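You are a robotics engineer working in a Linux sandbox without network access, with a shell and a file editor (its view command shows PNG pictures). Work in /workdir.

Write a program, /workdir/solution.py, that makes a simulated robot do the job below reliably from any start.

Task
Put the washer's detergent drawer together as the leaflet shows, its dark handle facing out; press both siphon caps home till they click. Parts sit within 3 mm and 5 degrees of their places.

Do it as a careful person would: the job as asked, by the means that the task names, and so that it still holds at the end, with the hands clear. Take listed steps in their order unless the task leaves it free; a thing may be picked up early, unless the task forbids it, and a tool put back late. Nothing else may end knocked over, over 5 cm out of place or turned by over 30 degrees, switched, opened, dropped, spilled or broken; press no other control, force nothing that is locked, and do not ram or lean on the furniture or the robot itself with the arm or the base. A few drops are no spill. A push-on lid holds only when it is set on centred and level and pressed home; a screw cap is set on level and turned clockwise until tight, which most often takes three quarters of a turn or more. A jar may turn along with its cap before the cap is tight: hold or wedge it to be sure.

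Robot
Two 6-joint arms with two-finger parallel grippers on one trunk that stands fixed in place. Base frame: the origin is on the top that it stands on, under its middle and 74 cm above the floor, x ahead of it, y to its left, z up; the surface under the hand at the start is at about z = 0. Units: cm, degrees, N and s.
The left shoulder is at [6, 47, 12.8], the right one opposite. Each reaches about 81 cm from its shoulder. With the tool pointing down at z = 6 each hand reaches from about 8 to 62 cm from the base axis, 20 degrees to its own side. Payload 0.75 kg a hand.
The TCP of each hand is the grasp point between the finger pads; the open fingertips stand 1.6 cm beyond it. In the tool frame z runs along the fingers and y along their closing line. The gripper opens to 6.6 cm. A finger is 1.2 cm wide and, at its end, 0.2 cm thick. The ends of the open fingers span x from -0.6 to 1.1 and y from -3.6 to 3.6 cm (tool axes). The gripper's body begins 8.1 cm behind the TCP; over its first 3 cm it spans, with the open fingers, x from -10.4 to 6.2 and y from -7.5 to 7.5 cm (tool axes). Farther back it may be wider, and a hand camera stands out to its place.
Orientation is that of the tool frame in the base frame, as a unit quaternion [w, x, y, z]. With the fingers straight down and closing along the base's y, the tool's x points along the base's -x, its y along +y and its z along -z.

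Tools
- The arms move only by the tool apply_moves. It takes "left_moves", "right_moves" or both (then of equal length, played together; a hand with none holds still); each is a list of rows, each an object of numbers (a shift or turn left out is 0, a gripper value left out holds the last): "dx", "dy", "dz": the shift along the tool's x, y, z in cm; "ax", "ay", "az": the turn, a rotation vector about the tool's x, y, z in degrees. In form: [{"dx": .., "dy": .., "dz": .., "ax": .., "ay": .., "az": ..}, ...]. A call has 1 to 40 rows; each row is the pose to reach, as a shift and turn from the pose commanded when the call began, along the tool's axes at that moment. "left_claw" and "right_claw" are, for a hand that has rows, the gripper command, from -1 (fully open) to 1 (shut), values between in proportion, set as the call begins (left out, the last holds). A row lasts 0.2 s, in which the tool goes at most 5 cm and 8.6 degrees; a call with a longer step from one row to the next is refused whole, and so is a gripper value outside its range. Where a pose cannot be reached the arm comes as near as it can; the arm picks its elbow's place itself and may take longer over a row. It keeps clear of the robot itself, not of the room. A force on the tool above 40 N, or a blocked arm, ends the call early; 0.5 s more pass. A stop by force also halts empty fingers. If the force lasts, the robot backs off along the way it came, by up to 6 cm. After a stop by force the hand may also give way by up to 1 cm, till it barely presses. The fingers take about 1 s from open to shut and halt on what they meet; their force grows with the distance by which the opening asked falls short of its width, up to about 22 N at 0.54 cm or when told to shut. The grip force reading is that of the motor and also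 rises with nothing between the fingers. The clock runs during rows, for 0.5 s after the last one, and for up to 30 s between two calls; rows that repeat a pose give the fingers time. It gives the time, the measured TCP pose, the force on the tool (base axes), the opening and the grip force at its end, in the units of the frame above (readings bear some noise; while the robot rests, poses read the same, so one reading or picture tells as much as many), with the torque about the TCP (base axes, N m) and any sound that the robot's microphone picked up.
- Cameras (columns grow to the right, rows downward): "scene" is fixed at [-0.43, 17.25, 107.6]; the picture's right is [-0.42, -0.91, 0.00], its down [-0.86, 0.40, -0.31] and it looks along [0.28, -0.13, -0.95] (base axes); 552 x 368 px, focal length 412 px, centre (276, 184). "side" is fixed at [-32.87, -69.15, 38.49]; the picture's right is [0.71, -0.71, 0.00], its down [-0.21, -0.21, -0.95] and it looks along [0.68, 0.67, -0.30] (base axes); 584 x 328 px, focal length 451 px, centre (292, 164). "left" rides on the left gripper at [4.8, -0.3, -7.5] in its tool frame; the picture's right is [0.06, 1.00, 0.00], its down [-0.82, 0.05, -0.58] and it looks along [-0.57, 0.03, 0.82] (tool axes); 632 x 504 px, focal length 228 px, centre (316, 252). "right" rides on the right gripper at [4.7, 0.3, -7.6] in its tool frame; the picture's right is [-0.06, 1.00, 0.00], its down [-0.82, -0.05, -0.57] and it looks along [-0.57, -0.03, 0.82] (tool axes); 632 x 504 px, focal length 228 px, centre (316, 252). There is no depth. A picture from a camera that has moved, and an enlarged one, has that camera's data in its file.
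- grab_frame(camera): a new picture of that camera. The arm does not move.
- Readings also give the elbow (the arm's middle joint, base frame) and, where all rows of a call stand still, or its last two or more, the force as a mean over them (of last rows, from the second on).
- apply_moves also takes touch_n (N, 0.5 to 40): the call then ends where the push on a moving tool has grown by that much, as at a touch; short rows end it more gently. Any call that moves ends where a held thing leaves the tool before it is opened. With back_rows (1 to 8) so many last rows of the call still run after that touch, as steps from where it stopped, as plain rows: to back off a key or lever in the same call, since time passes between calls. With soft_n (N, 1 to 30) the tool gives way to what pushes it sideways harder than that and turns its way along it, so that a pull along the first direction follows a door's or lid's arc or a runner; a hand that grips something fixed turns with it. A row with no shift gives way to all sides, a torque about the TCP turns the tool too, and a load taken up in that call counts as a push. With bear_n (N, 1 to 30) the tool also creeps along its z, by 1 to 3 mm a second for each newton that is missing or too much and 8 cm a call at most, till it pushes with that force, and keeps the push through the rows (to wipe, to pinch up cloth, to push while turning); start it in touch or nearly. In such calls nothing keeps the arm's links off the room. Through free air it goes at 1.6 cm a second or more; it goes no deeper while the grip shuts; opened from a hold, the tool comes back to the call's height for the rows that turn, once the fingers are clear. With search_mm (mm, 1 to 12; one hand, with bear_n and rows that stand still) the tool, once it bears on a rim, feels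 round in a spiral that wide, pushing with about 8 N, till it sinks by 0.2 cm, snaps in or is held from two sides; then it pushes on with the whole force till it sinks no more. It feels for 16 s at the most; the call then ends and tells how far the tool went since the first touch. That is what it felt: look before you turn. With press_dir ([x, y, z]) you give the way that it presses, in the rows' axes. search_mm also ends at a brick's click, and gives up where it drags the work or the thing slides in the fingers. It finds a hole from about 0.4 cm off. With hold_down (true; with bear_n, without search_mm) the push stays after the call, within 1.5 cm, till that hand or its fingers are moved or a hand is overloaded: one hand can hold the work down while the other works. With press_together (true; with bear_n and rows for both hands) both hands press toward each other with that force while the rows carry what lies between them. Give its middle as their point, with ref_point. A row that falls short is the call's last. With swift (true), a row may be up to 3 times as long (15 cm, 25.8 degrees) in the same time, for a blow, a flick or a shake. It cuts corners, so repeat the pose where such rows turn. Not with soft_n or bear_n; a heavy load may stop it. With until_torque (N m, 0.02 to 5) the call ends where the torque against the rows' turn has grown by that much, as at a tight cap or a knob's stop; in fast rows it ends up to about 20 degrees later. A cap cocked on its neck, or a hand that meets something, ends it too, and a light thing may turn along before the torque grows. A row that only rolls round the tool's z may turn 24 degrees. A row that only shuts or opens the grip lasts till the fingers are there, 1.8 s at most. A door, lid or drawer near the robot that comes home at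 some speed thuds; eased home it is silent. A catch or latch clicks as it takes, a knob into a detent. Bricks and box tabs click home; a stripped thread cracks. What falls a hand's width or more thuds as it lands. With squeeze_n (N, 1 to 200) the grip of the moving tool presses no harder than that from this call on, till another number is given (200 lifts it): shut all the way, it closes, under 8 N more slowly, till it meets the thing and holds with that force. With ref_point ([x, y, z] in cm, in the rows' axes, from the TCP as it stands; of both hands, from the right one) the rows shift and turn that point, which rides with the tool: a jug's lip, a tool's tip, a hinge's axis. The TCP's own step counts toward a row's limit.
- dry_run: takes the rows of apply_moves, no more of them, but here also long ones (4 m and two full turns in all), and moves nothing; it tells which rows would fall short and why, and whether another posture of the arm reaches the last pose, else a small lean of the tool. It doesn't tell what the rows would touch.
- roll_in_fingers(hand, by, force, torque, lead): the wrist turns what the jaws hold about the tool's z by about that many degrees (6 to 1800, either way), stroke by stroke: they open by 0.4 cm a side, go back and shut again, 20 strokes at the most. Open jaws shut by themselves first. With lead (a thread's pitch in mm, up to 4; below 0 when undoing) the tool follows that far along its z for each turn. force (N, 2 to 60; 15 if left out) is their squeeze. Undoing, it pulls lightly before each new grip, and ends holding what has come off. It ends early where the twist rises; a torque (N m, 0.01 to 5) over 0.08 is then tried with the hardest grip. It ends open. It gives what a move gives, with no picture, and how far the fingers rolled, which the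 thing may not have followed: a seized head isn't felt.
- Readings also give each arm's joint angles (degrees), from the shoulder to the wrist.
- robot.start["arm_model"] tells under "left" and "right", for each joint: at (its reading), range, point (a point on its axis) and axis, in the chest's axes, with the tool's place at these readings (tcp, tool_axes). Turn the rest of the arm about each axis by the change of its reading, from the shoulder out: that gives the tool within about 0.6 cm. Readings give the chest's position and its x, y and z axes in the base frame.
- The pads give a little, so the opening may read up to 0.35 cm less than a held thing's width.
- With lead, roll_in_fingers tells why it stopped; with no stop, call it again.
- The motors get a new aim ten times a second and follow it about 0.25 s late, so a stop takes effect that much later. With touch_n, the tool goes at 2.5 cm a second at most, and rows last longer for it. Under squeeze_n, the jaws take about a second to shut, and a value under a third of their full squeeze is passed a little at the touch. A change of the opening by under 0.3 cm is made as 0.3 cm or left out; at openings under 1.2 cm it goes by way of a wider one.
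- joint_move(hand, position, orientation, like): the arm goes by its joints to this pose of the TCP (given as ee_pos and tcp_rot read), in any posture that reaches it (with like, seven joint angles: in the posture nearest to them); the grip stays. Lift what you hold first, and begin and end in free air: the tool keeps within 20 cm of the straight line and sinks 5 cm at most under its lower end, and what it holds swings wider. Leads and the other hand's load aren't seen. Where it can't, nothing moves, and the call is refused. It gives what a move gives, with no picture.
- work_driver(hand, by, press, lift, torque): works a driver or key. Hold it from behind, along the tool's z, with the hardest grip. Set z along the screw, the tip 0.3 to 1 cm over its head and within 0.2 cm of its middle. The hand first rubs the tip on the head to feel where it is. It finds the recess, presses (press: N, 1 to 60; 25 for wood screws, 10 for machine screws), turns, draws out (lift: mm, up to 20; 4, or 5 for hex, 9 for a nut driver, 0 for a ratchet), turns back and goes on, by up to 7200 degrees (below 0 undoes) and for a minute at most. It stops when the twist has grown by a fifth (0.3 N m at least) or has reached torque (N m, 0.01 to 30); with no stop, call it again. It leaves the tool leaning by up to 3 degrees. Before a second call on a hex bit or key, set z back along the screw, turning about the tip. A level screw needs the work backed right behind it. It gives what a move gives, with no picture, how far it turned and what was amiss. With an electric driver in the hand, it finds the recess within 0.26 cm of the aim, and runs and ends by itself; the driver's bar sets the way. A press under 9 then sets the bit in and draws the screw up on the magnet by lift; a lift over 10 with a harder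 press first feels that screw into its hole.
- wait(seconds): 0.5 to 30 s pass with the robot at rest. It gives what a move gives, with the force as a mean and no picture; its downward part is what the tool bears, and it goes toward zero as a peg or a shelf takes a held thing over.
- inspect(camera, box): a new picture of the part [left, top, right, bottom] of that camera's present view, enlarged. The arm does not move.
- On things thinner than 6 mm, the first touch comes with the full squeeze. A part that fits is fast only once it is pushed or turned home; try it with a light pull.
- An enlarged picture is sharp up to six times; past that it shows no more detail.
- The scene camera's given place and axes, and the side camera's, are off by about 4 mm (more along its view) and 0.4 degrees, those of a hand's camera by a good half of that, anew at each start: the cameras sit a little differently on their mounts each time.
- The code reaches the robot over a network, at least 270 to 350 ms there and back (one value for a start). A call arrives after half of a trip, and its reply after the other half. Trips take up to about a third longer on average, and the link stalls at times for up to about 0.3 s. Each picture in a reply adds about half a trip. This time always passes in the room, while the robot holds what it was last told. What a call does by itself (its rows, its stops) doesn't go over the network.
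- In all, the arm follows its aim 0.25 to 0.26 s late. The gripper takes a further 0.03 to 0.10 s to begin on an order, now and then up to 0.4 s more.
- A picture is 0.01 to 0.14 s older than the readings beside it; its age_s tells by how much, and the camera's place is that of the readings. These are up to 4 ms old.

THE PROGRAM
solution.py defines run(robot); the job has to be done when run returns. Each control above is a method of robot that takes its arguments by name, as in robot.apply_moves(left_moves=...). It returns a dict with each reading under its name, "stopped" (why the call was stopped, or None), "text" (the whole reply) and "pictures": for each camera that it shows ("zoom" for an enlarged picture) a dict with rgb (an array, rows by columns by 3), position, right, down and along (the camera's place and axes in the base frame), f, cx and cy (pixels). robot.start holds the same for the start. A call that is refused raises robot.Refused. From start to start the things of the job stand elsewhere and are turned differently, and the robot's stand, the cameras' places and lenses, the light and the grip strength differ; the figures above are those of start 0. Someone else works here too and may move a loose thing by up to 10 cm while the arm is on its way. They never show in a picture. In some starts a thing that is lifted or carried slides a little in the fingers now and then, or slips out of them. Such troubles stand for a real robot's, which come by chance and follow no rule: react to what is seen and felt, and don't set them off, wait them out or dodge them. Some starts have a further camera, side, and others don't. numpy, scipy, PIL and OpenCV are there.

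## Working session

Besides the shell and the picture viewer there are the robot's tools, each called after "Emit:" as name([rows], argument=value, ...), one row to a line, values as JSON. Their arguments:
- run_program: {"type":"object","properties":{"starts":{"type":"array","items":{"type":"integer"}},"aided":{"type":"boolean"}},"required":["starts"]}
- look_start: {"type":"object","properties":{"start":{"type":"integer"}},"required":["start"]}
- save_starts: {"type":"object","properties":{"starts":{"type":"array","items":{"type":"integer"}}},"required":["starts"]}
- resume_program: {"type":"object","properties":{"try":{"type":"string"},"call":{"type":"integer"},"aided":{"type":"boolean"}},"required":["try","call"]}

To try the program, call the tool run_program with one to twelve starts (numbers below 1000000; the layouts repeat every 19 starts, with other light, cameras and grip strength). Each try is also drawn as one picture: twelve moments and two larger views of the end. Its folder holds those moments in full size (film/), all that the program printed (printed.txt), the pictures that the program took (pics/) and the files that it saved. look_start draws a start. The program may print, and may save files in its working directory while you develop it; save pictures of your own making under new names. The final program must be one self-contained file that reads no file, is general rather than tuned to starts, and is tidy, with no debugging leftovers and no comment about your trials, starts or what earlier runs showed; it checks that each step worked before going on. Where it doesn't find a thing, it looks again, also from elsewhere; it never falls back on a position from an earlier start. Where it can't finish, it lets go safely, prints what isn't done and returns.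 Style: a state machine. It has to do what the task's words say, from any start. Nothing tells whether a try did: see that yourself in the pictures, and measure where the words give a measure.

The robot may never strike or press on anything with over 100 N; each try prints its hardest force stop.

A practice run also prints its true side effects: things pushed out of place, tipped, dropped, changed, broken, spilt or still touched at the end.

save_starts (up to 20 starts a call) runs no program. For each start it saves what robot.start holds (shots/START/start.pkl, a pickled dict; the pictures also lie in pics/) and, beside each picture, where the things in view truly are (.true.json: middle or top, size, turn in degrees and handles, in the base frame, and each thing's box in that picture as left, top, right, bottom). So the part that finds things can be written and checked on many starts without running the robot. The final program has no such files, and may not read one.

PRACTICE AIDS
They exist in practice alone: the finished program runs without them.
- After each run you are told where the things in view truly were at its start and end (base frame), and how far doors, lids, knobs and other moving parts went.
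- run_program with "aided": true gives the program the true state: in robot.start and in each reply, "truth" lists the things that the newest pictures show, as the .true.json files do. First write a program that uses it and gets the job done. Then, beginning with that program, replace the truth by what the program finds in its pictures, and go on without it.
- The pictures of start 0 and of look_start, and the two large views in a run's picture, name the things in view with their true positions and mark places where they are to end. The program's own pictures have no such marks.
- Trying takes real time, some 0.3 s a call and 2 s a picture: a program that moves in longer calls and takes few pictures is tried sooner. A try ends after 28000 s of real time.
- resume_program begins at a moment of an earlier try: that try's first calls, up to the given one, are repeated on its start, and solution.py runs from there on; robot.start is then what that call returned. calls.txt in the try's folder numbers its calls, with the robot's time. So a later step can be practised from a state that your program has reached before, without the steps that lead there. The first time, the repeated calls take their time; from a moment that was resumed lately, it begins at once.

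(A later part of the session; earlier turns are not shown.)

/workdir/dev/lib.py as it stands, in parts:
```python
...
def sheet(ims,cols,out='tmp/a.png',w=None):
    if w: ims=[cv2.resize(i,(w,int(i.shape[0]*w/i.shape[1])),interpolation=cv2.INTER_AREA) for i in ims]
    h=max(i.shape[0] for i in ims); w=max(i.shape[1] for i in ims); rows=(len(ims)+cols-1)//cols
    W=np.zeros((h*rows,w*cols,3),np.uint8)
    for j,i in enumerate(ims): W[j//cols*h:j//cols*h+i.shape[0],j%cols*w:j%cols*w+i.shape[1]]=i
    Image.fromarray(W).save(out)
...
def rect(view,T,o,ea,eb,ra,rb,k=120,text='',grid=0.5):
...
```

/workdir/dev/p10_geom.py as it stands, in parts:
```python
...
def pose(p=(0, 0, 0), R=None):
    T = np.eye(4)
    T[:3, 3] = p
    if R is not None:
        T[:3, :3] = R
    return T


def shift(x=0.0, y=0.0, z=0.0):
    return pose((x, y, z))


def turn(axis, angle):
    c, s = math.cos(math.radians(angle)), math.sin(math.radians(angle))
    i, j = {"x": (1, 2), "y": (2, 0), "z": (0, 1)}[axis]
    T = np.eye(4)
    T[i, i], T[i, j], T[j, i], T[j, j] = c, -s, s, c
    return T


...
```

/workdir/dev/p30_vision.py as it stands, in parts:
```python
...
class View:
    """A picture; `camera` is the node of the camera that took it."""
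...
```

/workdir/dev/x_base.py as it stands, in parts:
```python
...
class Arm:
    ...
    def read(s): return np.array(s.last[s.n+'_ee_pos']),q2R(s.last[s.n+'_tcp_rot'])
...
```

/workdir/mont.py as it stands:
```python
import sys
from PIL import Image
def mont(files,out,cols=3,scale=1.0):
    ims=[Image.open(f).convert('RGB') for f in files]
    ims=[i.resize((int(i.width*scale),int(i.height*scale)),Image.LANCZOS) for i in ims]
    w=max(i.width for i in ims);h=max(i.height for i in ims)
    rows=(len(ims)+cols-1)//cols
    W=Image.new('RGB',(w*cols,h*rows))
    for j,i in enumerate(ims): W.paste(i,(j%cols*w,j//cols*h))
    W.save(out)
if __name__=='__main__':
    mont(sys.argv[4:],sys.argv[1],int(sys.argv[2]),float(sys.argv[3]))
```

```bash
cd /workdir; cat dev/p00_head.py dev/p10_geom.py dev/p15_kin.py dev/p20_shapes.py
```

```text
import itertools
import math

import cv2
import numpy as np
from scipy.spatial.transform import Rotation

# ----------------------------------------------------------------------------
# Poses: 4 x 4 matrices in cm; angles are degrees unless a name says otherwise
# ----------------------------------------------------------------------------

UP = np.array([0.0, 0.0, 1.0])


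def unit(v):
    v = np.asarray(v, float)
    return v / np.maximum(np.linalg.norm(v, axis=-1, keepdims=True), 1e-12)


def pose(p=(0, 0, 0), R=None):
    T = np.eye(4)
    T[:3, 3] = p
    if R is not None:
        T[:3, :3] = R
    return T


def shift(x=0.0, y=0.0, z=0.0):
    return pose((x, y, z))


def turn(axis, angle):
    c, s = math.cos(math.radians(angle)), math.sin(math.radians(angle))
    i, j = {"x": (1, 2), "y": (2, 0), "z": (0, 1)}[axis]
    T = np.eye(4)
    T[i, i], T[i, j], T[j, i], T[j, j] = c, -s, s, c
    return T


def inv(T):
    return pose(-T[:3, :3].T @ T[:3, 3], T[:3, :3].T)


def carry(T, points):
    return np.asarray(points, float) @ T[:3, :3].T + T[:3, 3]


def from_twist(v):
    """The pose for a shift (cm) and a rotation vector (radians)."""
    return pose(v[:3], cv2.Rodrigues(np.array(v[3:], float))[0])


def to_twist(T):
    return np.r_[T[:3, 3], Rotation.from_matrix(T[:3, :3]).as_rotvec()]


def gap(A, B):
    """The distance and the angle between two poses."""
    v = to_twist(inv(A) @ B)
    return float(np.linalg.norm(v[:3])), math.degrees(np.linalg.norm(v[3:]))


def yaw_of(T):
    return math.degrees(math.atan2(T[1, 0], T[0, 0]))


def wrap(angle):
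    return (angle + 180.0) % 360.0 - 180.0


def angle_between(a, b):
    return math.degrees(math.acos(float(np.clip(unit(a) @ unit(b), -1, 1))))


def skew(v):
    return np.array([[0, -v[2], v[1]], [v[2], 0, -v[0]], [-v[1], v[0], 0]])


def adjoint(T):
    A = np.zeros((6, 6))
    A[:3, :3] = A[3:, 3:] = T[:3, :3]
    A[:3, 3:] = skew(T[:3, 3]) @ T[:3, :3]
    return A


# ----------------------------------------------------------------------------
# Kinematics of an arm
# ----------------------------------------------------------------------------

SHOULDER = np.array([6.0, 47.0, 12.8])
UPPER_ARM, FOREARM, HAND = np.array([6.0, 0.0, 30.0]), 30.0, 20.0
SIDE = {"left": -1, "right": 1}
# The waist stops short of its range: beyond this the arm meets the robot's body.
JOINT_LOW = np.array([-55.0, -70.0, 20.0, -120.0, 12.0, -168.0])
JOINT_HIGH = np.array([75.0, 66.0, 160.0, 120.0, 122.0, 168.0])


def shoulder(side):
    return SHOULDER * (1, -SIDE[side], 1)


def chain(side, q):
    """The poses of the shoulder, the elbow, the wrist and the tool."""
    s = SIDE[side]
    base = pose(shoulder(side)) @ turn("z", s * q[0]) @ turn("y", q[1])
    elbow = base @ pose(UPPER_ARM) @ turn("y", q[2])
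    wrist = elbow @ shift(z=FOREARM) @ turn("z", s * q[3]) @ turn("y", q[4])
    return base, elbow, wrist, wrist @ turn("z", s * q[5]) @ shift(z=HAND)


def joints_for(side, T):
    """The joint angles, elbow up, for a tool pose; None if it is too far off."""
    s, upper = SIDE[side], math.hypot(UPPER_ARM[0], UPPER_ARM[2])
    x, y, z = T[:3, 3] - HAND * T[:3, 2] - shoulder(side)
    reach = math.sqrt(x * x + y * y + z * z)
    if not 5 < reach < upper + FOREARM:
        return None
    waist, slope = math.degrees(math.atan2(y, x)), math.degrees(math.acos(z / reach))
    first = slope - math.degrees(math.acos((reach ** 2 + upper ** 2 - FOREARM ** 2) / (2 * reach * upper)))
    second = slope + math.degrees(math.acos((reach ** 2 + FOREARM ** 2 - upper ** 2) / (2 * reach * FOREARM)))
    lift = first - math.degrees(math.atan2(UPPER_ARM[0], UPPER_ARM[2]))
    R = (turn("z", waist) @ turn("y", second))[:3, :3].T @ T[:3, :3]
    roll, pitch, spin = math.atan2(R[1, 2], R[0, 2]), math.acos(min(1, max(-1, R[2, 2]))), math.atan2(R[2, 1], -R[2, 0])
    return np.array([s * waist, lift, second - lift, s * math.degrees(roll), math.degrees(pitch), s * math.degrees(spin)])


# ----------------------------------------------------------------------------
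# Shapes of the parts
# ----------------------------------------------------------------------------

def block(x0, x1, y0, y1, z0, z1):
    return np.array([[x0, y0, z0], [x1, y1, z1]], float)


def slab(x, y, size_x, size_y, z0, z1):
    return block(x - size_x / 2, x + size_x / 2, y - size_y / 2, y + size_y / 2, z0, z1)


class Shape:
    """A part of one colour, made of blocks and upright rods, with points along its edges.

    `blocks` give edges, `hiders` only hide what is behind them, `rods` are
    (x, y, radius, z0, z1) and `marks` are (block, face normal, colour) patches.
    """

    def __init__(self, colour, blocks=(), hiders=(), rods=(), marks=(), step=0.25):
        self.colour, self.rods, self.step = colour, list(rods), step
        self.solid = np.array(list(blocks) + list(hiders)).reshape(-1, 2, 3)
        spans = [self.solid] + [slab(x, y, 2 * r, 2 * r, a, b)[None] for x, y, r, a, b in rods]
        corners = np.concatenate(spans).reshape(-1, 3)
        self.bounds = np.array([corners.min(0), corners.max(0)])
        found = [self._block_edges(b) for b in blocks] + [self._mark_edges(*m) for m in marks]
        found = [edge for edges in found for edge in edges]
        self.edges = [np.concatenate(c) for c in zip(*found)] if found else None

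    def _line(self, box, axis, corner):
        count = max(2, round((box[1, axis] - box[0, axis]) / self.step))
        points = np.tile(corner, (count, 1))
        points[:, axis] = box[0, axis] + (np.arange(count) + 0.5) / count * (box[1, axis] - box[0, axis])
        return points

    def _filled(self, points):
        p = points[:, None]
        return ((p > self.solid[:, 0]) & (p < self.solid[:, 1])).all(2).any(1)

    def _block_edges(self, box):
        """Per outer edge: points, the normals of its two faces, and no mark colour."""
        for a, b, c in ((0, 1, 2), (1, 2, 0), (2, 0, 1)):
            for sb, sc in itertools.product((0, 1), (0, 1)):
                corner = np.zeros(3)
                corner[b], corner[c] = box[sb, b], box[sc, c]
                n1, n2 = np.eye(3)[b] * (2 * sb - 1), np.eye(3)[c] * (2 * sc - 1)
                p = self._line(box, a, corner)
                p = p[~(self._filled(p + 0.02 * (n1 - n2)) | self._filled(p + 0.02 * (n2 - n1)))]
                yield p, np.tile(n1, (len(p), 1)), np.tile(n2, (len(p), 1)), np.full(len(p), "", "U6")

    def _mark_edges(self, box, normal, colour):
        """Per side of a patch: points, its normal, the way out of it, and its colour."""
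        c = int(np.argmax(np.abs(normal)))
        for a, b in itertools.permutations([i for i in range(3) if i != c]):
            if box[1, a] - box[0, a] < 0.5:
                continue
            for sb in (0, 1):
                corner = np.zeros(3)
                corner[b], corner[c] = box[sb, b], box[int(normal[c] > 0), c]
                p = self._line(box, a, corner)
                out = np.eye(3)[b] * (2 * sb - 1)
                yield p, np.tile(normal, (len(p), 1)), np.tile(out, (len(p), 1)), np.full(len(p), colour, "U6")

    def outline(self, eye):
        """Edges facing an eye: points, tangents, ways outward, kinds and colours.

        The kind is 0 at an outline, 1 at a crease under a top face and 2 at a mark.
        """
        found = []
        if self.edges is not None:
            p, n1, n2, mark = self.edges
            ray = unit(eye - p)
            f1, f2 = (ray * n1).sum(1), (ray * n2).sum(1)
            is_mark = mark != ""
            crease = (np.minimum(f1, f2) > 0) & ~is_mark
            swap = np.where(crease, n2[:, 2] > 0.5, (f2 > f1) & ~is_mark)
            face, out = np.where(swap[:, None], n2, n1), np.where(swap[:, None], n1, n2)
            facing = np.where(swap, f2, f1)
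            keep = (facing > 0.1) & ~(crease & ((face[:, 2] < 0.5) | (np.minimum(f1, f2) < 0.08)))
            kind = np.where(is_mark, 2, crease.astype(int))
            colour = np.where(is_mark, mark, self.colour)
            found.append([v[keep] for v in (p, np.cross(n1, n2), out, kind, colour)])
        for rod in self.rods:
            p, tangent, out = self._rod_outline(rod, eye)
            found.append([p, tangent, out, np.zeros(len(p), int), np.full(len(p), self.colour, "U6")])
        return [np.concatenate(c) for c in zip(*found)]

    def _rod_outline(self, rod, eye):
        x, y, r, z0, z1 = rod
        axis = np.array([x, y, 0.0])
        away = eye - axis
        heading = math.atan2(away[1], away[0])
        half = math.acos(min(1.0, r / max(math.hypot(away[0], away[1]), 1e-6)))
        pieces = []
        heights = np.arange(z0 + 0.3, z1 - 0.25, self.step / 2)
        for a in (heading - half, heading + half) if half > 0 else ():
            out = np.tile([math.cos(a), math.sin(a), 0.0], (len(heights), 1))
            pieces.append((axis + r * out + heights[:, None] * UP, np.tile(UP, (len(heights), 1)), out))
        a = np.arange(0, 2 * math.pi, self.step / 2 / r)
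        radial = np.c_[np.cos(a), np.sin(a), 0 * a]
        for z, sign in ((z0, -1), (z1, 1)):
            p = axis + r * radial + z * UP
            side_seen, end_seen = ((eye - p) * radial).sum(1) > 0, sign * (eye[2] - z) > 0
            keep = side_seen != end_seen
            out = unit(radial + sign * UP)
            pieces.append(((p - BEVEL * out)[keep], np.cross(UP, radial)[keep], out[keep]))
        return [np.concatenate(c) for c in zip(*pieces)]

    def hit(self, eye, points):
        """How far toward each point, as a fraction of the way, a ray from the eye meets the shape."""
        ray = points - eye
        ray = np.where(np.abs(ray) < 1e-9, 1e-9, ray)
        first = np.full(len(points), np.inf)
        for lo, hi in self.solid:
            a, b = (lo - eye) / ray, (hi - eye) / ray
            enter, leave = np.minimum(a, b).max(1), np.maximum(a, b).min(1)
            first = np.where((enter < leave) & (enter > 0), np.minimum(first, enter), first)
        for x, y, r, z0, z1 in self.rods:
            e = eye[:2] - (x, y)
            qa, qb = (ray[:, :2] ** 2).sum(1), ray[:, :2] @ e
            root = np.sqrt(np.maximum(qb ** 2 - qa * (e @ e - (r - 0.03) ** 2), 0))
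            a, b = (z0 + 0.05 - eye[2]) / ray[:, 2], (z1 - 0.05 - eye[2]) / ray[:, 2]
            enter = np.maximum((-qb - root) / qa, np.minimum(a, b))
            leave = np.minimum((-qb + root) / qa, np.maximum(a, b))
            first = np.where((enter < leave) & (enter > 0), np.minimum(first, enter), first)
        return first


BEVEL = 0.04
FLOOR, RIM = 0.4, 4.4
DIVIDER_X, BAY_X, POST_Y, POST_TOP = 2.7, {"blue": 0.0, "green": 5.5}, 6.3, 3.4
INSERT_Y, GATE_X, GATE_Y, PEG_Y = -3.95, -5.7, 1.0, -11.0


def drawer_shape():
    """Origin under the middle of the tub; y runs from the front to the back."""
    tub = [block(-8.5, -8.2, -10, 10, 0, RIM), block(8.2, 8.5, -10, 10, 0, RIM),
           block(-8.2, 8.2, -10, -9.7, 0, RIM), block(-8.2, 8.2, 9.7, 10, 0, RIM),
           block(-7, 7, -12.1, -10, 0, 0.6)]
    hiders = [block(-8.2, 8.2, -9.7, 9.7, 0, FLOOR), slab(-3.4, GATE_Y, 0.8, 1.0, 0, RIM),
              slab(-7.9, GATE_Y, 0.6, 1.0, 0, RIM)]
    hiders += [slab(x, y, 1.0, 0.6, 0, RIM - 0.05) for x in (-DIVIDER_X, DIVIDER_X) for y in (-9.4, 9.4)]
    hiders += [slab(x, POST_Y, 1.0, 1.0, 0, POST_TOP) for x in BAY_X.values()]
    hiders += [slab(x, INSERT_Y + y, 3.2, 0.3, 0, 1.0) for x in BAY_X.values() for y in (-2.95, 2.95)]
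    hiders += [slab(x, PEG_Y, 0.9, 0.9, 0, 2.2) for x in (-5, 5)]
    marks = [(slab(x, 1.9, 2.4, 1.4, 0, FLOOR + 0.02), UP, colour) for colour, x in BAY_X.items()]
    marks += [(slab(x, 0, 0.23, 17.6, 0, FLOOR + 0.02), UP, "line") for x in (-DIVIDER_X, DIVIDER_X)]
    marks += [(slab(GATE_X, GATE_Y, 3.4, 0.2, 0, FLOOR + 0.02), UP, "yellow")]
    return Shape("white", tub, hiders, marks=marks, step=0.3)


def plate_shape(colour, length, tab, step):
    return Shape(colour, [slab(0, 0, length, 0.3, 0, 4.0), slab(0, 0, tab, 0.3, 4.0, 5.8)], step=step)


def insert_shape(colour):
    walls = [slab(x, 0, 0.25, 5.4, 0, 4.0) for x in (-2.325, 2.325)]
    walls += [slab(0, y, 4.4, 0.25, 0, 4.0) for y in (-2.575, 2.575)]
    hiders = [slab(0, 0, 4.4, 4.9, 0, 0.3), slab(0, 0, 4.4, 0.4, 0, 4.0)]
    return Shape(colour, walls + [slab(0, 0, 3.0, 0.4, 4.0, 5.8)], hiders, step=0.15)


def fascia_shape():
    """The handle is on the side of -y."""
    handle = block(-5.5, 5.5, -1.3, -0.9, 2.5, 4.0)
    return Shape("white", [slab(0, 0, 19.0, 1.8, 0, 6.0)], [handle])


def cap_shape(colour):
    """Origin in the middle of the mouth; z runs to the closed end."""
    return Shape(colour, rods=[(0, 0, CAP_RADIUS, 0, CAP_LENGTH)], step=0.2)


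CAP_RADIUS, CAP_LENGTH = 1.05, 5.6
```

```bash
cd /workdir; cat dev/p30_vision.py dev/lib.py dev/x_base.py; cat solution.py | tail -90
```

```text
# ----------------------------------------------------------------------------
# Seeing: shapes are fitted to the edges in pictures
# ----------------------------------------------------------------------------

def ramp(x, low, high):
    return np.clip((x - low) / (high - low), 0.0, 1.0)


def likeness(rgb, colour):
    """How much each pixel looks like a paint, from 0 to 1."""
    r, g, b = np.moveaxis(np.log(rgb + 8.0), -1, 0)
    if colour == "blue":
        return ramp(b - r, 0.25, 0.6) * ramp(b - g, 0.1, 0.35)
    if colour == "green":
        return ramp(g - r, 0.12, 0.4) * ramp(g - b, 0.2, 0.5)
    if colour == "yellow":
        return ramp(g - b, 0.5, 0.9) * ramp(r - g, 0.42, 0.3) * ramp(r - g, -0.15, -0.05)
    neutral = ramp(r - b, 0.62, 0.4) * ramp(r - b, -0.5, -0.3) * ramp(g - r, 0.25, 0.12)
    if colour == "white":
        return neutral * ramp(g, math.log(50), math.log(80))
    if colour == "grey":
        return neutral * ramp(g, math.log(32), math.log(48))
    if colour == "dark":
        return ramp(rgb.max(-1), 50, 30)
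    return np.ones_like(r)


class Node:
    """Something with a pose: a camera, or a part with its shape."""

    def __init__(self, T, shape=None):
        self.T, self.shape = T.copy(), shape


class View:
    """A picture; `camera` is the node of the camera that took it."""

    def __init__(self, picture, camera=None, blind=None):
        self.rgb = picture["rgb"].astype(np.float32)
        self.f, self.centre = picture["f"], np.array([picture["cx"], picture["cy"]]) - 0.5
        u, _, vt = np.linalg.svd(np.array([picture[k] for k in ("right", "down", "along")]).T)
        self.told = pose(picture["position"], u @ vt)
        self.camera = camera or Node(self.told)
        self.size = np.array(self.rgb.shape[1::-1])
        self.soft = cv2.GaussianBlur(self.rgb, (0, 0), 0.7)
        self.blind = np.zeros(self.rgb.shape[:2], np.float32) if blind is None else blind

    def project(self, in_camera):
        return self.f * in_camera[..., :2] / np.maximum(in_camera[..., 2:], 0.5) + self.centre

    def pixels(self, points):
        return self.project(carry(inv(self.camera.T), points))

    def rays(self, pixels):
        flat = (np.asarray(pixels, float) - self.centre) / self.f
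        return np.concatenate([flat, np.ones_like(flat[..., :1])], -1) @ self.camera.T[:3, :3].T

    def on_level(self, pixels, z):
        """Where the rays through pixels cross the height z."""
        rays, eye = self.rays(pixels), self.camera.T[:3, 3]
        return eye + rays * (z - eye[2]) / np.minimum(rays[..., 2:], -1e-3)

    def sample(self, image, pixels, outside=0):
        grid = pixels.reshape(len(pixels), -1, 2).astype(np.float32)
        values = cv2.remap(image, grid, None, cv2.INTER_LINEAR, borderValue=(outside,) * 3)
        return values.reshape(pixels.shape[:-1] + image.shape[2:])


class Edges:
    """The edges of a part that a view should show, and where it shows such edges."""

    def __init__(self, view, part, others=()):
        self.view, self.part = view, part
        to_camera = inv(view.camera.T) @ part.T
        eye = inv(to_camera)[:3, 3]
        p, tangent, out, kind, colour = part.shape.outline(eye)
        c = carry(to_camera, p)
        u = view.project(c)
        along = view.project(carry(to_camera, p + 0.01 * tangent)) - u
        stretch = np.linalg.norm(along, axis=1) / 0.01 * c[:, 2] / view.f
        n = unit(along[:, ::-1] * (1, -1))
        n *= np.sign(((view.project(carry(to_camera, p + 0.01 * out)) - u) * n).sum(1))[:, None]
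        keep = (c[:, 2] > 2) & (u > 3).all(1) & (u < view.size - 4).all(1) & (stretch > 0.25)
        keep &= part.shape.hit(eye, p) > 1 - 0.12 / np.maximum(c[:, 2], 1)
        for other in others:
            if other is not part:
                to_other = inv(other.T) @ part.T
                keep &= other.shape.hit(carry(to_other, eye), carry(to_other, p)) > 1
        self.p, self.u, self.n, self.kind, self.colour = (v[keep] for v in (p, u, n, kind, colour))
        self.scale = view.f / c[keep, 2]
        beyond = view.rays(self.u + self.n * np.maximum(2.5, 0.08 * self.scale)[:, None]) @ part.T[:3, :3]
        self.alone = np.isinf(part.shape.hit(eye, eye + beyond)) & (self.kind == 0)

    def search(self, reach, most=4):
        """Look `reach` pixels to each side of every point and keep the best few edges."""
        if not len(self.p):
            self.found, self.weight = np.zeros((2, 0, most))
            return self
        view, pad = self.view, 3
        s = np.arange(-math.ceil(reach) - pad, math.ceil(reach) + pad + 1.0)
        line = self.u[:, None] + s[None, :, None] * self.n[:, None]
        side = self.n[:, None, ::-1] * (1, -1)
        rgb = sum(view.sample(view.soft, line + k * side) for k in (-1.5, 0, 1.5)) / 3
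        hidden = view.sample(view.blind, line, outside=1) > 0.05
        hidden |= view.sample(np.zeros_like(view.blind), line, outside=1) > 0.05
        slope = np.gradient(rgb, axis=1)
        fall = -slope.mean(2)
        inner, outer = np.roll(rgb, 2, 1), np.roll(rgb, -2, 1)
        inside, outside = np.zeros((2,) + fall.shape)
        for colour in set(self.colour):
            rows = self.colour == colour
            inside[rows], outside[rows] = likeness(inner[rows], colour), likeness(outer[rows], colour)
        strength = np.sqrt((slope ** 2).mean(2))
        white, line_mark = (self.colour == "white")[:, None], (self.colour == "line")[:, None]
        plain = white | (self.colour == "grey")[:, None]
        crease, alone = (self.kind == 1)[:, None], self.alone[:, None]
        fits = np.where(crease, fall > 0, 1.0) * inside
        fits = np.where(white & ~crease, np.maximum(fall > 0, alone * (1 - outside)) * inside, fits)
        fits = np.where(~plain & (alone | (self.kind == 2)[:, None]), np.clip(2 * (inside - outside), 0, 1), fits)
        fits = np.where(line_mark, (fall < 0) * likeness(outer, "white"), fits)
        left, right = np.roll(strength, 1, 1), np.roll(strength, -1, 1)
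        peak = (strength >= left) & (strength > right) & ~(hidden | np.roll(hidden, 2, 1) | np.roll(hidden, -2, 1))
        contrast = strength / (rgb.mean(2) + 40)
        weight = peak * fits * ramp(contrast, 0.006, 0.05)
        weight[:, :pad] = weight[:, -pad:] = 0
        offset = s + 0.5 * (left - right) / np.minimum(left - 2 * strength + right, -1e-6)
        best = np.argsort(-weight * (1 + contrast), axis=1)[:, :most]
        self.found, self.weight = np.take_along_axis(offset, best, 1), np.take_along_axis(weight, best, 1)
        self.open = ~hidden[:, len(s) // 2 - 2:len(s) // 2 + 3].any(1)
        return self

    def misfit(self):
        """For the present poses: pixels to each edge found, and their slopes for part and camera."""
        to_camera = inv(self.view.camera.T) @ self.part.T
        c = carry(to_camera, self.p)
        moved = ((self.view.project(c) - self.u) * self.n).sum(1)
        g = np.c_[self.n, -(self.n * c[:, :2]).sum(1) / c[:, 2]] * (self.view.f / c[:, 2:])
        h = g @ to_camera[:3, :3]
        return self.found - moved[:, None], np.c_[h, np.cross(self.p, h)], -np.c_[g, np.cross(c, g)]

    def sharpness(self):
        """The spread, in pixels, of well-fitted edges."""
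        return np.hypot(0.6, 0.02 * self.scale)

    def support(self):
        """How many of the points that can be seen lie on an edge, and how many can be seen."""
        if not len(self.p):
            return 0.0, 0
        near = np.abs(self.misfit()[0]) < 2 * self.sharpness()[:, None]
        return float((np.minimum(2 * self.weight, 1) * near).max(1)[self.open].sum()), int(self.open.sum())


class Tie:
    """What is known beforehand of a node's pose, in the frame of `base` if there is one."""

    def __init__(self, node, cm, degrees, T=None, base=None):
        self.node, self.base = node, base
        self.T = T if T is not None else node.T.copy() if base is None else inv(base.T) @ node.T
        self.sigma = np.r_[np.broadcast_to(cm, 3), np.radians(np.broadcast_to(degrees, 3))]


def relax(edges, ties, nodes, spread, rounds=3):
    """Move the nodes so that the edges fit; returns the covariance of their poses."""
    slot = {id(node): slice(6 * i, 6 * i + 6) for i, node in enumerate(nodes)}

    def add(blocks, wanted, weight):
        J = np.zeros((len(wanted), len(b)))
        for node, part in blocks:
            if id(node) in slot:
                J[:, slot[id(node)]] = part
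        H[:] += J.T @ (J * weight[:, None])
        b[:] += J.T @ (wanted * weight)

    for _ in range(rounds):
        H, b = 1e-6 * np.eye(6 * len(nodes)), np.zeros(6 * len(nodes))
        for e in edges:
            if len(e.p):
                miss, by_part, by_camera = e.misfit()
                sigma = np.maximum(spread, e.sharpness())
                share = e.weight * np.exp(-0.5 * (miss / sigma[:, None]) ** 2)
                total = share.sum(1)
                wanted = (share * miss).sum(1) / np.maximum(total, 1e-9)
                weight = 0.25 * total / (total + 0.2) / sigma ** 2
                add([(e.part, by_part), (e.view.camera, by_camera)], wanted, weight)
        for tie in ties:
            now = tie.node.T if tie.base is None else inv(tie.base.T) @ tie.node.T
            blocks = [(tie.node, np.eye(6)), (tie.base, -adjoint(inv(now)))]
            add(blocks, -to_twist(inv(tie.T) @ now), tie.sigma ** -2.0)
        step = np.linalg.solve(H, b)
        for node in nodes:
            node.T = node.T @ from_twist(step[slot[id(node)]])
    return np.linalg.inv(H)


def fit(pairs, ties, others=(), reach=8.0):
    """Fit the tied nodes to (view, part) pairs, from `reach` pixels off down to a fraction of one."""
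    nodes = list({id(tie.node): tie.node for tie in ties}.values())
    while True:
        edges = [Edges(view, part, others).search(max(reach, 4)) for view, part in pairs]
        for spread in (reach / 2, reach / 3, reach / 4):
            covariance = relax(edges, ties, nodes, spread)
        if reach <= 3:
            return edges, covariance
        reach = max(3, reach / 2.5)


import glob,os,pickle,sys,json,time
from PIL import Image,ImageDraw
_d=os.path.dirname(os.path.abspath(__file__))
for _f in sorted(glob.glob(_d+'/p[0-9][0-9]_*.py')):
    exec(compile(open(_f).read(),_f,'exec'))
np.set_printoptions(precision=2,suppress=True,linewidth=170)
def draw(view,edges,k=2,text='',crop=None):
    im=cv2.resize(view.rgb.clip(0,255).astype(np.uint8),None,fx=k,fy=k,interpolation=cv2.INTER_CUBIC)
    for e in edges:
        if e.view is not view or not len(e.p): continue
        u=view.pixels(carry(e.part.T,e.p))
        if hasattr(e,'found'):
            ok=((np.abs(e.misfit()[0])<2*e.sharpness()[:,None])*e.weight).max(1)>0.2; op=e.open
        else: ok=op=np.ones(len(u),bool)
        for q,o,v in zip(u,ok,op):
            cv2.circle(im,tuple(np.round(((q+.5)*k-.5)*16).astype(int)),16,(0,255,255) if o else (255,0,0) if v else (255,0,255),-1,cv2.LINE_AA,4)
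    if crop is not None: im=np.ascontiguousarray(im[int(crop[1]*k):int(crop[3]*k),int(crop[0]*k):int(crop[2]*k)])
    if text: cv2.putText(im,text,(5,20),0,0.6,(255,255,0),2)
    return im
def sheet(ims,cols,out='tmp/a.png',w=None):
    if w: ims=[cv2.resize(i,(w,int(i.shape[0]*w/i.shape[1])),interpolation=cv2.INTER_AREA) for i in ims]
    h=max(i.shape[0] for i in ims); w=max(i.shape[1] for i in ims); rows=(len(ims)+cols-1)//cols
    W=np.zeros((h*rows,w*cols,3),np.uint8)
    for j,i in enumerate(ims): W[j//cols*h:j//cols*h+i.shape[0],j%cols*w:j%cols*w+i.shape[1]]=i
    Image.fromarray(W).save(out)
def wire(view,T,boxes,im,k,col=(255,0,0)):
    for b in boxes:
        c=np.array([[b[i,0],b[j,1],b[l,2]] for i in (0,1) for j in (0,1) for l in (0,1)])
        u=((view.pixels(carry(T,c))+.5)*k-.5)*16
        for i in range(8):
            for m in (1,2,4):
                if not i&m: cv2.line(im,tuple(u[i].astype(int)),tuple(u[i|m].astype(int)),col,1,cv2.LINE_AA,4)
def darkmask(rgb):
    m=(cv2.GaussianBlur(rgb.astype(np.float32),(0,0),1).max(2)<42).astype(np.uint8)
    m=cv2.morphologyEx(m,cv2.MORPH_OPEN,np.ones((7,7),np.uint8))
    return cv2.dilate(m,np.ones((7,7),np.uint8)).astype(np.float32)
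def rect(view,T,o,ea,eb,ra,rb,k=120,text='',grid=0.5):
    a=np.arange(ra[0],ra[1],1/k); b=np.arange(rb[1],rb[0],-1/k)
    P=np.array(o,float)+a[None,:,None]*np.array(ea)+b[:,None,None]*np.array(eb)
    u=view.pixels(carry(T,P)).astype(np.float32)
    im=cv2.remap(view.rgb,u,None,cv2.INTER_CUBIC).clip(0,255)
    im=(im*min(4,245/np.percentile(im.max(2),99.5))).clip(0,255).astype(np.uint8)
    ov=im.copy()
    for x in np.arange(np.ceil(ra[0]/grid)*grid,ra[1],grid):
        c=int(round((x-ra[0])*k)); cv2.line(ov,(c,0),(c,im.shape[0]),(255,0,0),1); cv2.putText(im,f'{x:g}',(c+2,im.shape[0]-5),0,0.45,(255,0,255),1)
    for y in np.arange(np.ceil(rb[0]/grid)*grid,rb[1],grid):
        c=int(round((rb[1]-y)*k)); cv2.line(ov,(0,c),(im.shape[1],c),(255,0,0),1); cv2.putText(im,f'{y:g}',(2,c-2),0,0.45,(255,0,255),1)
    im=cv2.addWeighted(im,.7,ov,.3,0)
    cv2.putText(im,text,(40,20),0,0.6,(0,255,255),2)
    return im
def tri(obs,T):
    A=np.zeros((3,3));b=np.zeros(3)
    for v,u in obs:
        d=unit(v.rays(u)); P=np.eye(3)-np.outer(d,d); A+=P; b+=P@v.camera.T[:3,3]
    X=np.linalg.solve(A,b); return carry(inv(T),X),[np.round(v.pixels(X)-u,1).tolist() for v,u in obs]
import numpy as np, time, pickle
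from scipy.spatial.transform import Rotation as Rot
def q2R(q): return Rot.from_quat([q[1],q[2],q[3],q[0]]).as_matrix()
def R2q(R):
    q=Rot.from_matrix(R).as_quat(); return [float(q[3]),float(q[0]),float(q[1]),float(q[2])]
def rot(ax,a): return Rot.from_euler(ax,a,degrees=True).as_matrix()
def down(yaw,lean=0): return rot('z',yaw)@np.diag([-1.,1,-1])@rot('y',lean)
LOG=[]
class Arm:
    def __init__(s,robot,name):
        s.r=robot; s.n=name; s.last=robot.start; s.p,s.R=s.read()
    def read(s): return np.array(s.last[s.n+'_ee_pos']),q2R(s.last[s.n+'_tcp_rot'])
    def go(s,p,R,step=3.0,astep=7.0,hold=2,**kw):
        p=np.array(p,float); d=s.R.T@(p-s.p); w=Rot.from_matrix(s.R.T@R).as_rotvec(degrees=True)
        n=max(1,int(np.ceil(max(np.linalg.norm(d)/step,np.linalg.norm(w)/astep))))
        rows=[dict(zip(('dx','dy','dz','ax','ay','az'),map(float,np.r_[d,w]*min(1,(i+1)/n)))) for i in range(n+hold)]
        s.last=s.r.apply_moves(**{s.n+'_moves':rows},**kw)
        s.p,s.R=p,R
        if s.last['stopped']: print('STOP',s.last['stopped'])
        return s.last
    def shot(s,box=None,tag='',cam=None):
        cam=cam or s.n
        r=s.r.inspect(camera=cam,box=[int(b) for b in box]) if box is not None else s.r.grab_frame(camera=cam)
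        p=dict(list(r['pictures'].values())[0])
        LOG.append(dict(pic=p,cam=cam,tag=tag,read={k:v for k,v in s.last.items() if k not in('pictures','text')},cmd=(s.p,s.R),truth=r.get('truth')))
        return p
    def zoom(s,pt,k,tag=''):
        p,R=s.read(); c=p+R@[4.75,0,-7.55]; sg=1 if s.n=='left' else -1
        Rc=R@np.array([[.06*sg,1,0],[-.82,.05*sg,-.575],[-.57,.03*sg,.82]]).T
        v=Rc.T@(np.array(pt)-c); u=227.5*v[:2]/v[2]+[316,252]; h=np.array([316,252])/k
        u=np.clip(u,h,[632,504]-h)
        return s.shot(np.r_[u-h,u+h],tag)
def dump(): pickle.dump(LOG,open('log.pkl','wb'))
def chain(side, q):
    """The poses of the shoulder, the elbow, the wrist and the tool."""
    s = SIDE[side]
    base = pose(shoulder(side)) @ turn("z", s * q[0]) @ turn("y", q[1])
    elbow = base @ pose(UPPER_ARM) @ turn("y", q[2])
    wrist = elbow @ shift(z=FOREARM) @ turn("z", s * q[3]) @ turn("y", q[4])
    return base, elbow, wrist, wrist @ turn("z", s * q[5]) @ shift(z=HAND)


def joints_for(side, T):
    """The joint angles, elbow up, for a tool pose; None if it is too far off."""
    s, upper = SIDE[side], math.hypot(UPPER_ARM[0], UPPER_ARM[2])
    x, y, z = T[:3, 3] - HAND * T[:3, 2] - shoulder(side)
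    reach = math.sqrt(x * x + y * y + z * z)
    if not 5 < reach < upper + FOREARM:
        return None
    waist, slope = math.degrees(math.atan2(y, x)), math.degrees(math.acos(z / reach))
    first = slope - math.degrees(math.acos((reach ** 2 + upper ** 2 - FOREARM ** 2) / (2 * reach * upper)))
    second = slope + math.degrees(math.acos((reach ** 2 + FOREARM ** 2 - upper ** 2) / (2 * reach * FOREARM)))
    lift = first - math.degrees(math.atan2(UPPER_ARM[0], UPPER_ARM[2]))
    R = (turn("z", waist) @ turn("y", second))[:3, :3].T @ T[:3, :3]
    roll, pitch, spin = math.atan2(R[1, 2], R[0, 2]), math.acos(min(1, max(-1, R[2, 2]))), math.atan2(R[2, 1], -R[2, 0])
    return np.array([s * waist, lift, second - lift, s * math.degrees(roll), math.degrees(pitch), s * math.degrees(spin)])


import numpy as np, time, pickle
from scipy.spatial.transform import Rotation as Rot
def q2R(q): return Rot.from_quat([q[1],q[2],q[3],q[0]]).as_matrix()
def R2q(R):
    q=Rot.from_matrix(R).as_quat(); return [float(q[3]),float(q[0]),float(q[1]),float(q[2])]
def rot(ax,a): return Rot.from_euler(ax,a,degrees=True).as_matrix()
def down(yaw,lean=0): return rot('z',yaw)@np.diag([-1.,1,-1])@rot('y',lean)
LOG=[]
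class Arm:
    def __init__(s,robot,name):
        s.r=robot; s.n=name; s.last=robot.start; s.p,s.R=s.read()
    def read(s): return np.array(s.last[s.n+'_ee_pos']),q2R(s.last[s.n+'_tcp_rot'])
    def go(s,p,R,step=3.0,astep=7.0,hold=2,**kw):
        p=np.array(p,float); d=s.R.T@(p-s.p); w=Rot.from_matrix(s.R.T@R).as_rotvec(degrees=True)
        n=max(1,int(np.ceil(max(np.linalg.norm(d)/step,np.linalg.norm(w)/astep))))
        rows=[dict(zip(('dx','dy','dz','ax','ay','az'),map(float,np.r_[d,w]*min(1,(i+1)/n)))) for i in range(n+hold)]
        s.last=s.r.apply_moves(**{s.n+'_moves':rows},**kw)
        s.p,s.R=p,R
        if s.last['stopped']: print('STOP',s.last['stopped'])
        return s.last
    def shot(s,box=None,tag='',cam=None):
        cam=cam or s.n
        r=s.r.inspect(camera=cam,box=[int(b) for b in box]) if box is not None else s.r.grab_frame(camera=cam)
        p=dict(list(r['pictures'].values())[0])
        LOG.append(dict(pic=p,cam=cam,tag=tag,read={k:v for k,v in s.last.items() if k not in('pictures','text')},cmd=(s.p,s.R),truth=r.get('truth')))
        return p
    def zoom(s,pt,k,tag=''):
        p,R=s.read(); c=p+R@[4.75,0,-7.55]; sg=1 if s.n=='left' else -1
        Rc=R@np.array([[.06*sg,1,0],[-.82,.05*sg,-.575],[-.57,.03*sg,.82]]).T
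        v=Rc.T@(np.array(pt)-c); u=227.5*v[:2]/v[2]+[316,252]; h=np.array([316,252])/k
        u=np.clip(u,h,[632,504]-h)
        return s.shot(np.r_[u-h,u+h],tag)
def dump(): pickle.dump(LOG,open('log.pkl','wb'))
def rd(r,n): return pose(r[n+'_ee_pos'],q2R(r[n+'_tcp_rot']))
def run(robot):
    A={n:Arm(robot,n) for n in('right','left')}
    for n,a in A.items():
        a.go(np.r_[a.p[:2],30],a.R)
    for n,sg in (('right',1),('left',-1)):
        A[n].go([30,-30*sg,30],down(40*sg),hold=4)
    A['right'].go([26,-14,20],down(0),hold=5)
    l=A['left']; a=A['right']
    l.go([26,22,22],down(-90,-50),hold=5); l.zoom([26,-14,30],3,'hand')
    a.go([26,-14,20],down(90),hold=5); l.zoom([26,-14,30],3,'hand')
    a.go([26,-14,20],down(180),hold=8,right_claw=1); l.zoom([26,-14,30],3,'hand'); l.zoom([26,-14,24],6,'hand')
    a.go([26,-14,20],down(90),hold=5); l.zoom([26,-14,24],6,'hand');
    a.go([26,-14,20],down(90),hold=8,right_claw=-1); l.zoom([26,-14,24],6,'hand');
    l.go([30,30,24],down(-40),hold=4)
    a.go([24,-3,14],down(90),hold=4)
    C={n:pose(A[n].p,A[n].R) for n in A}; Q0={n:joints_for(n,C[n]) for n in A}
    step=np.array([.4,.15,.15,.5,.3,.6]); out=[]
    def send(ks):
        kw={}
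        for n in A:
            rows=[]
            for k in ks:
                T=chain(n,Q0[n]+k*step)[3]; v=to_twist(inv(C[n])@T); v[3:]=np.degrees(v[3:])
                rows.append(dict(zip(('dx','dy','dz','ax','ay','az'),map(float,v))))
            kw[n+'_moves']=rows; C[n]=T
        r=robot.apply_moves(**kw)
        out.append((r['time_s'],ks,{n:(joints_for(n,rd(r,n))-Q0[n],r[n+'_ft_force']) for n in A}))
    for k in [0,0,1,2,3,4,5,6,7,8,8,8,8,7,6,5,4,3,2,1,0,-1,-2,-3,-4,-4,-4,0,0,0]: send([k])
    for ks in ([4,0],[4,4,0],[4,4,4,0],[-4,0],[-4,-4,0],[-4,-4,-4,0],[0]*20,[6,6,-5,-5,4,4,-3,-3,2,2,-1,-1,0],[0]): send(ks)
    pickle.dump((step,out),open('sysid.pkl','wb'))
    dump()
```

```bash
cd /workdir; python mont.py tmp/a.png 3 0.8 runs/011_start1/pics/0{09,12,15,16,19,21}_zoom.png; cat runs/011_start1/pics/009_zoom.json; cat runs/011_start1/calls.txt | head -30
```

```text
{"position": [25.72, 30.8, 23.65], "right": [0.9991, 0.0345, -0.0258], "down": [0.0289, -0.0935, 0.9952], "along": [0.0319, -0.9951, -0.0944], "f": 681.4, "cx": 344.5, "cy": 90.3, "age_s": 0.039}1 1.5 s apply_moves
2 3.5 s apply_moves
3 6.3 s apply_moves
4 9.3 s apply_moves
5 12.5 s apply_moves
6 16.3 s apply_moves
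7 16.6 s inspect
8 21.2 s apply_moves
9 21.5 s inspect
10 26.6 s apply_moves
11 26.9 s inspect
12 27.4 s inspect
13 31.9 s apply_moves
14 32.2 s inspect
15 35.8 s apply_moves
16 36.1 s inspect
17 39.8 s apply_moves
18 42.4 s apply_moves
19 43.4 s apply_moves
20 44.4 s apply_moves
21 45.5 s apply_moves
22 46.5 s apply_moves
23 47.6 s apply_moves
24 48.6 s apply_moves
25 49.7 s apply_moves
26 50.7 s apply_moves
27 51.7 s apply_moves
28 52.7 s apply_moves
29 53.7 s apply_moves
30 54.7 s apply_moves
```

View /workdir/tmp/a.png

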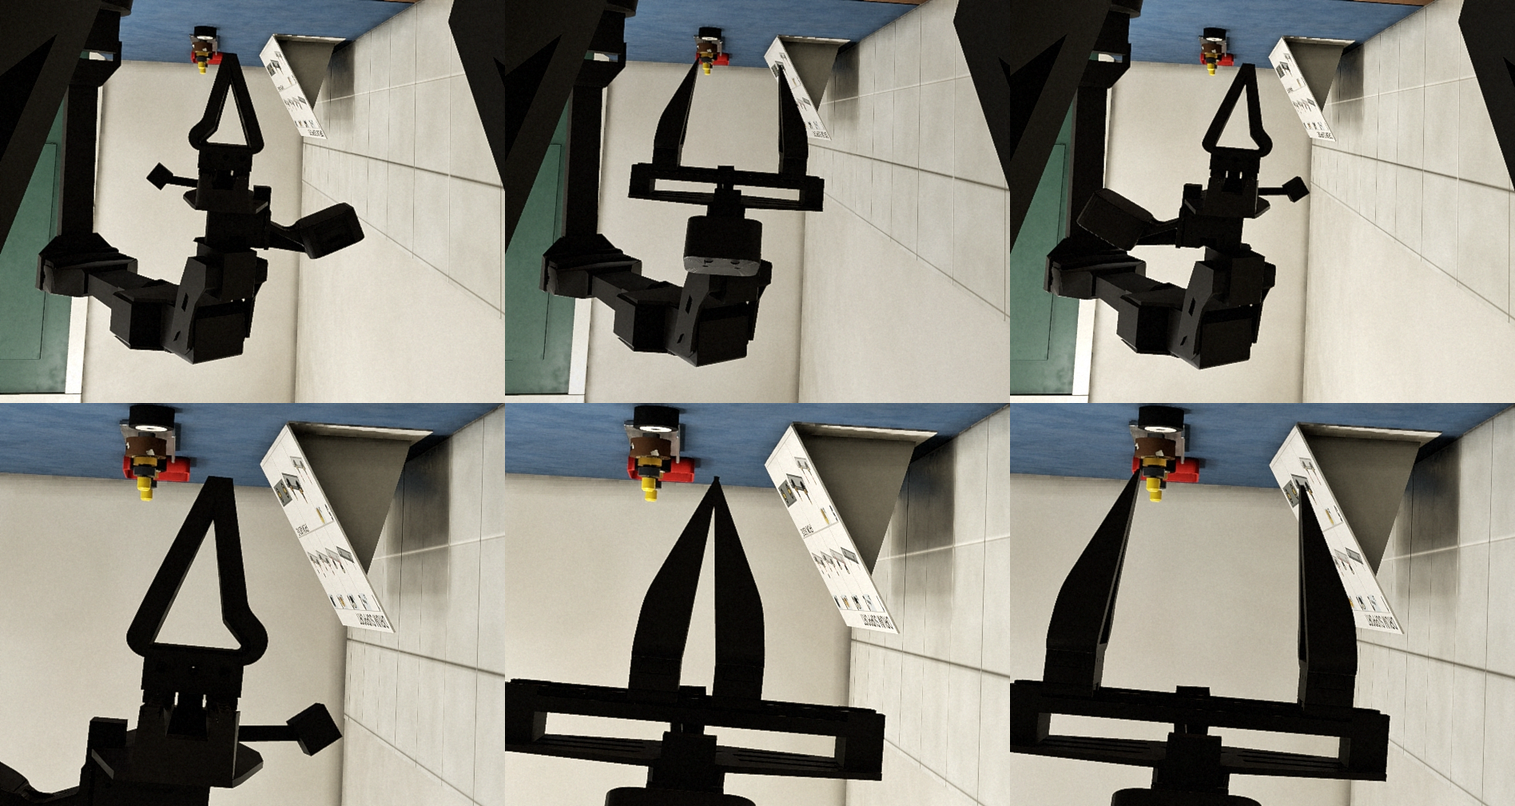

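```bash
cd /workdir; cat > dev/t6.py <<'E'
exec(open('dev/lib.py').read()) if False else None
import sys; sys.path.insert(0,'dev')
from lib import *
def load(p):
    d=json.load(open(p+'.json')); d['rgb']=np.array(Image.open(p+'.png').convert('RGB')); return d
def down(yaw,lean=0): return turn('z',yaw)@pose(R=np.diag([-1.,1,-1]))@turn('y',lean)
ims=[]
for n,yaw,ea,ra,rb,k in (('009',0,[1,0,0],(-16,12),(-24,4),26),('012',90,[0,1,0],(-14,14),(-24,4),26),('016',180,[1,0,0],(-7,7),(-10,4),52),('019',90,[0,1,0],(-7,7),(-10,4),52)):
    v=View(load(f'runs/011_start1/pics/{n}_zoom'))
    v.rgb=255*(v.rgb/255)**0.5
    T=shift(26-2.0,-14,20)@down(yaw)
    ims.append(rect(v,T,[0,0,0],ea,[0,0,1],ra,rb,k=k,grid=2 if k<30 else 1))
sheet(ims,2)
E
python dev/t6.py
```

```text
(no output)
```

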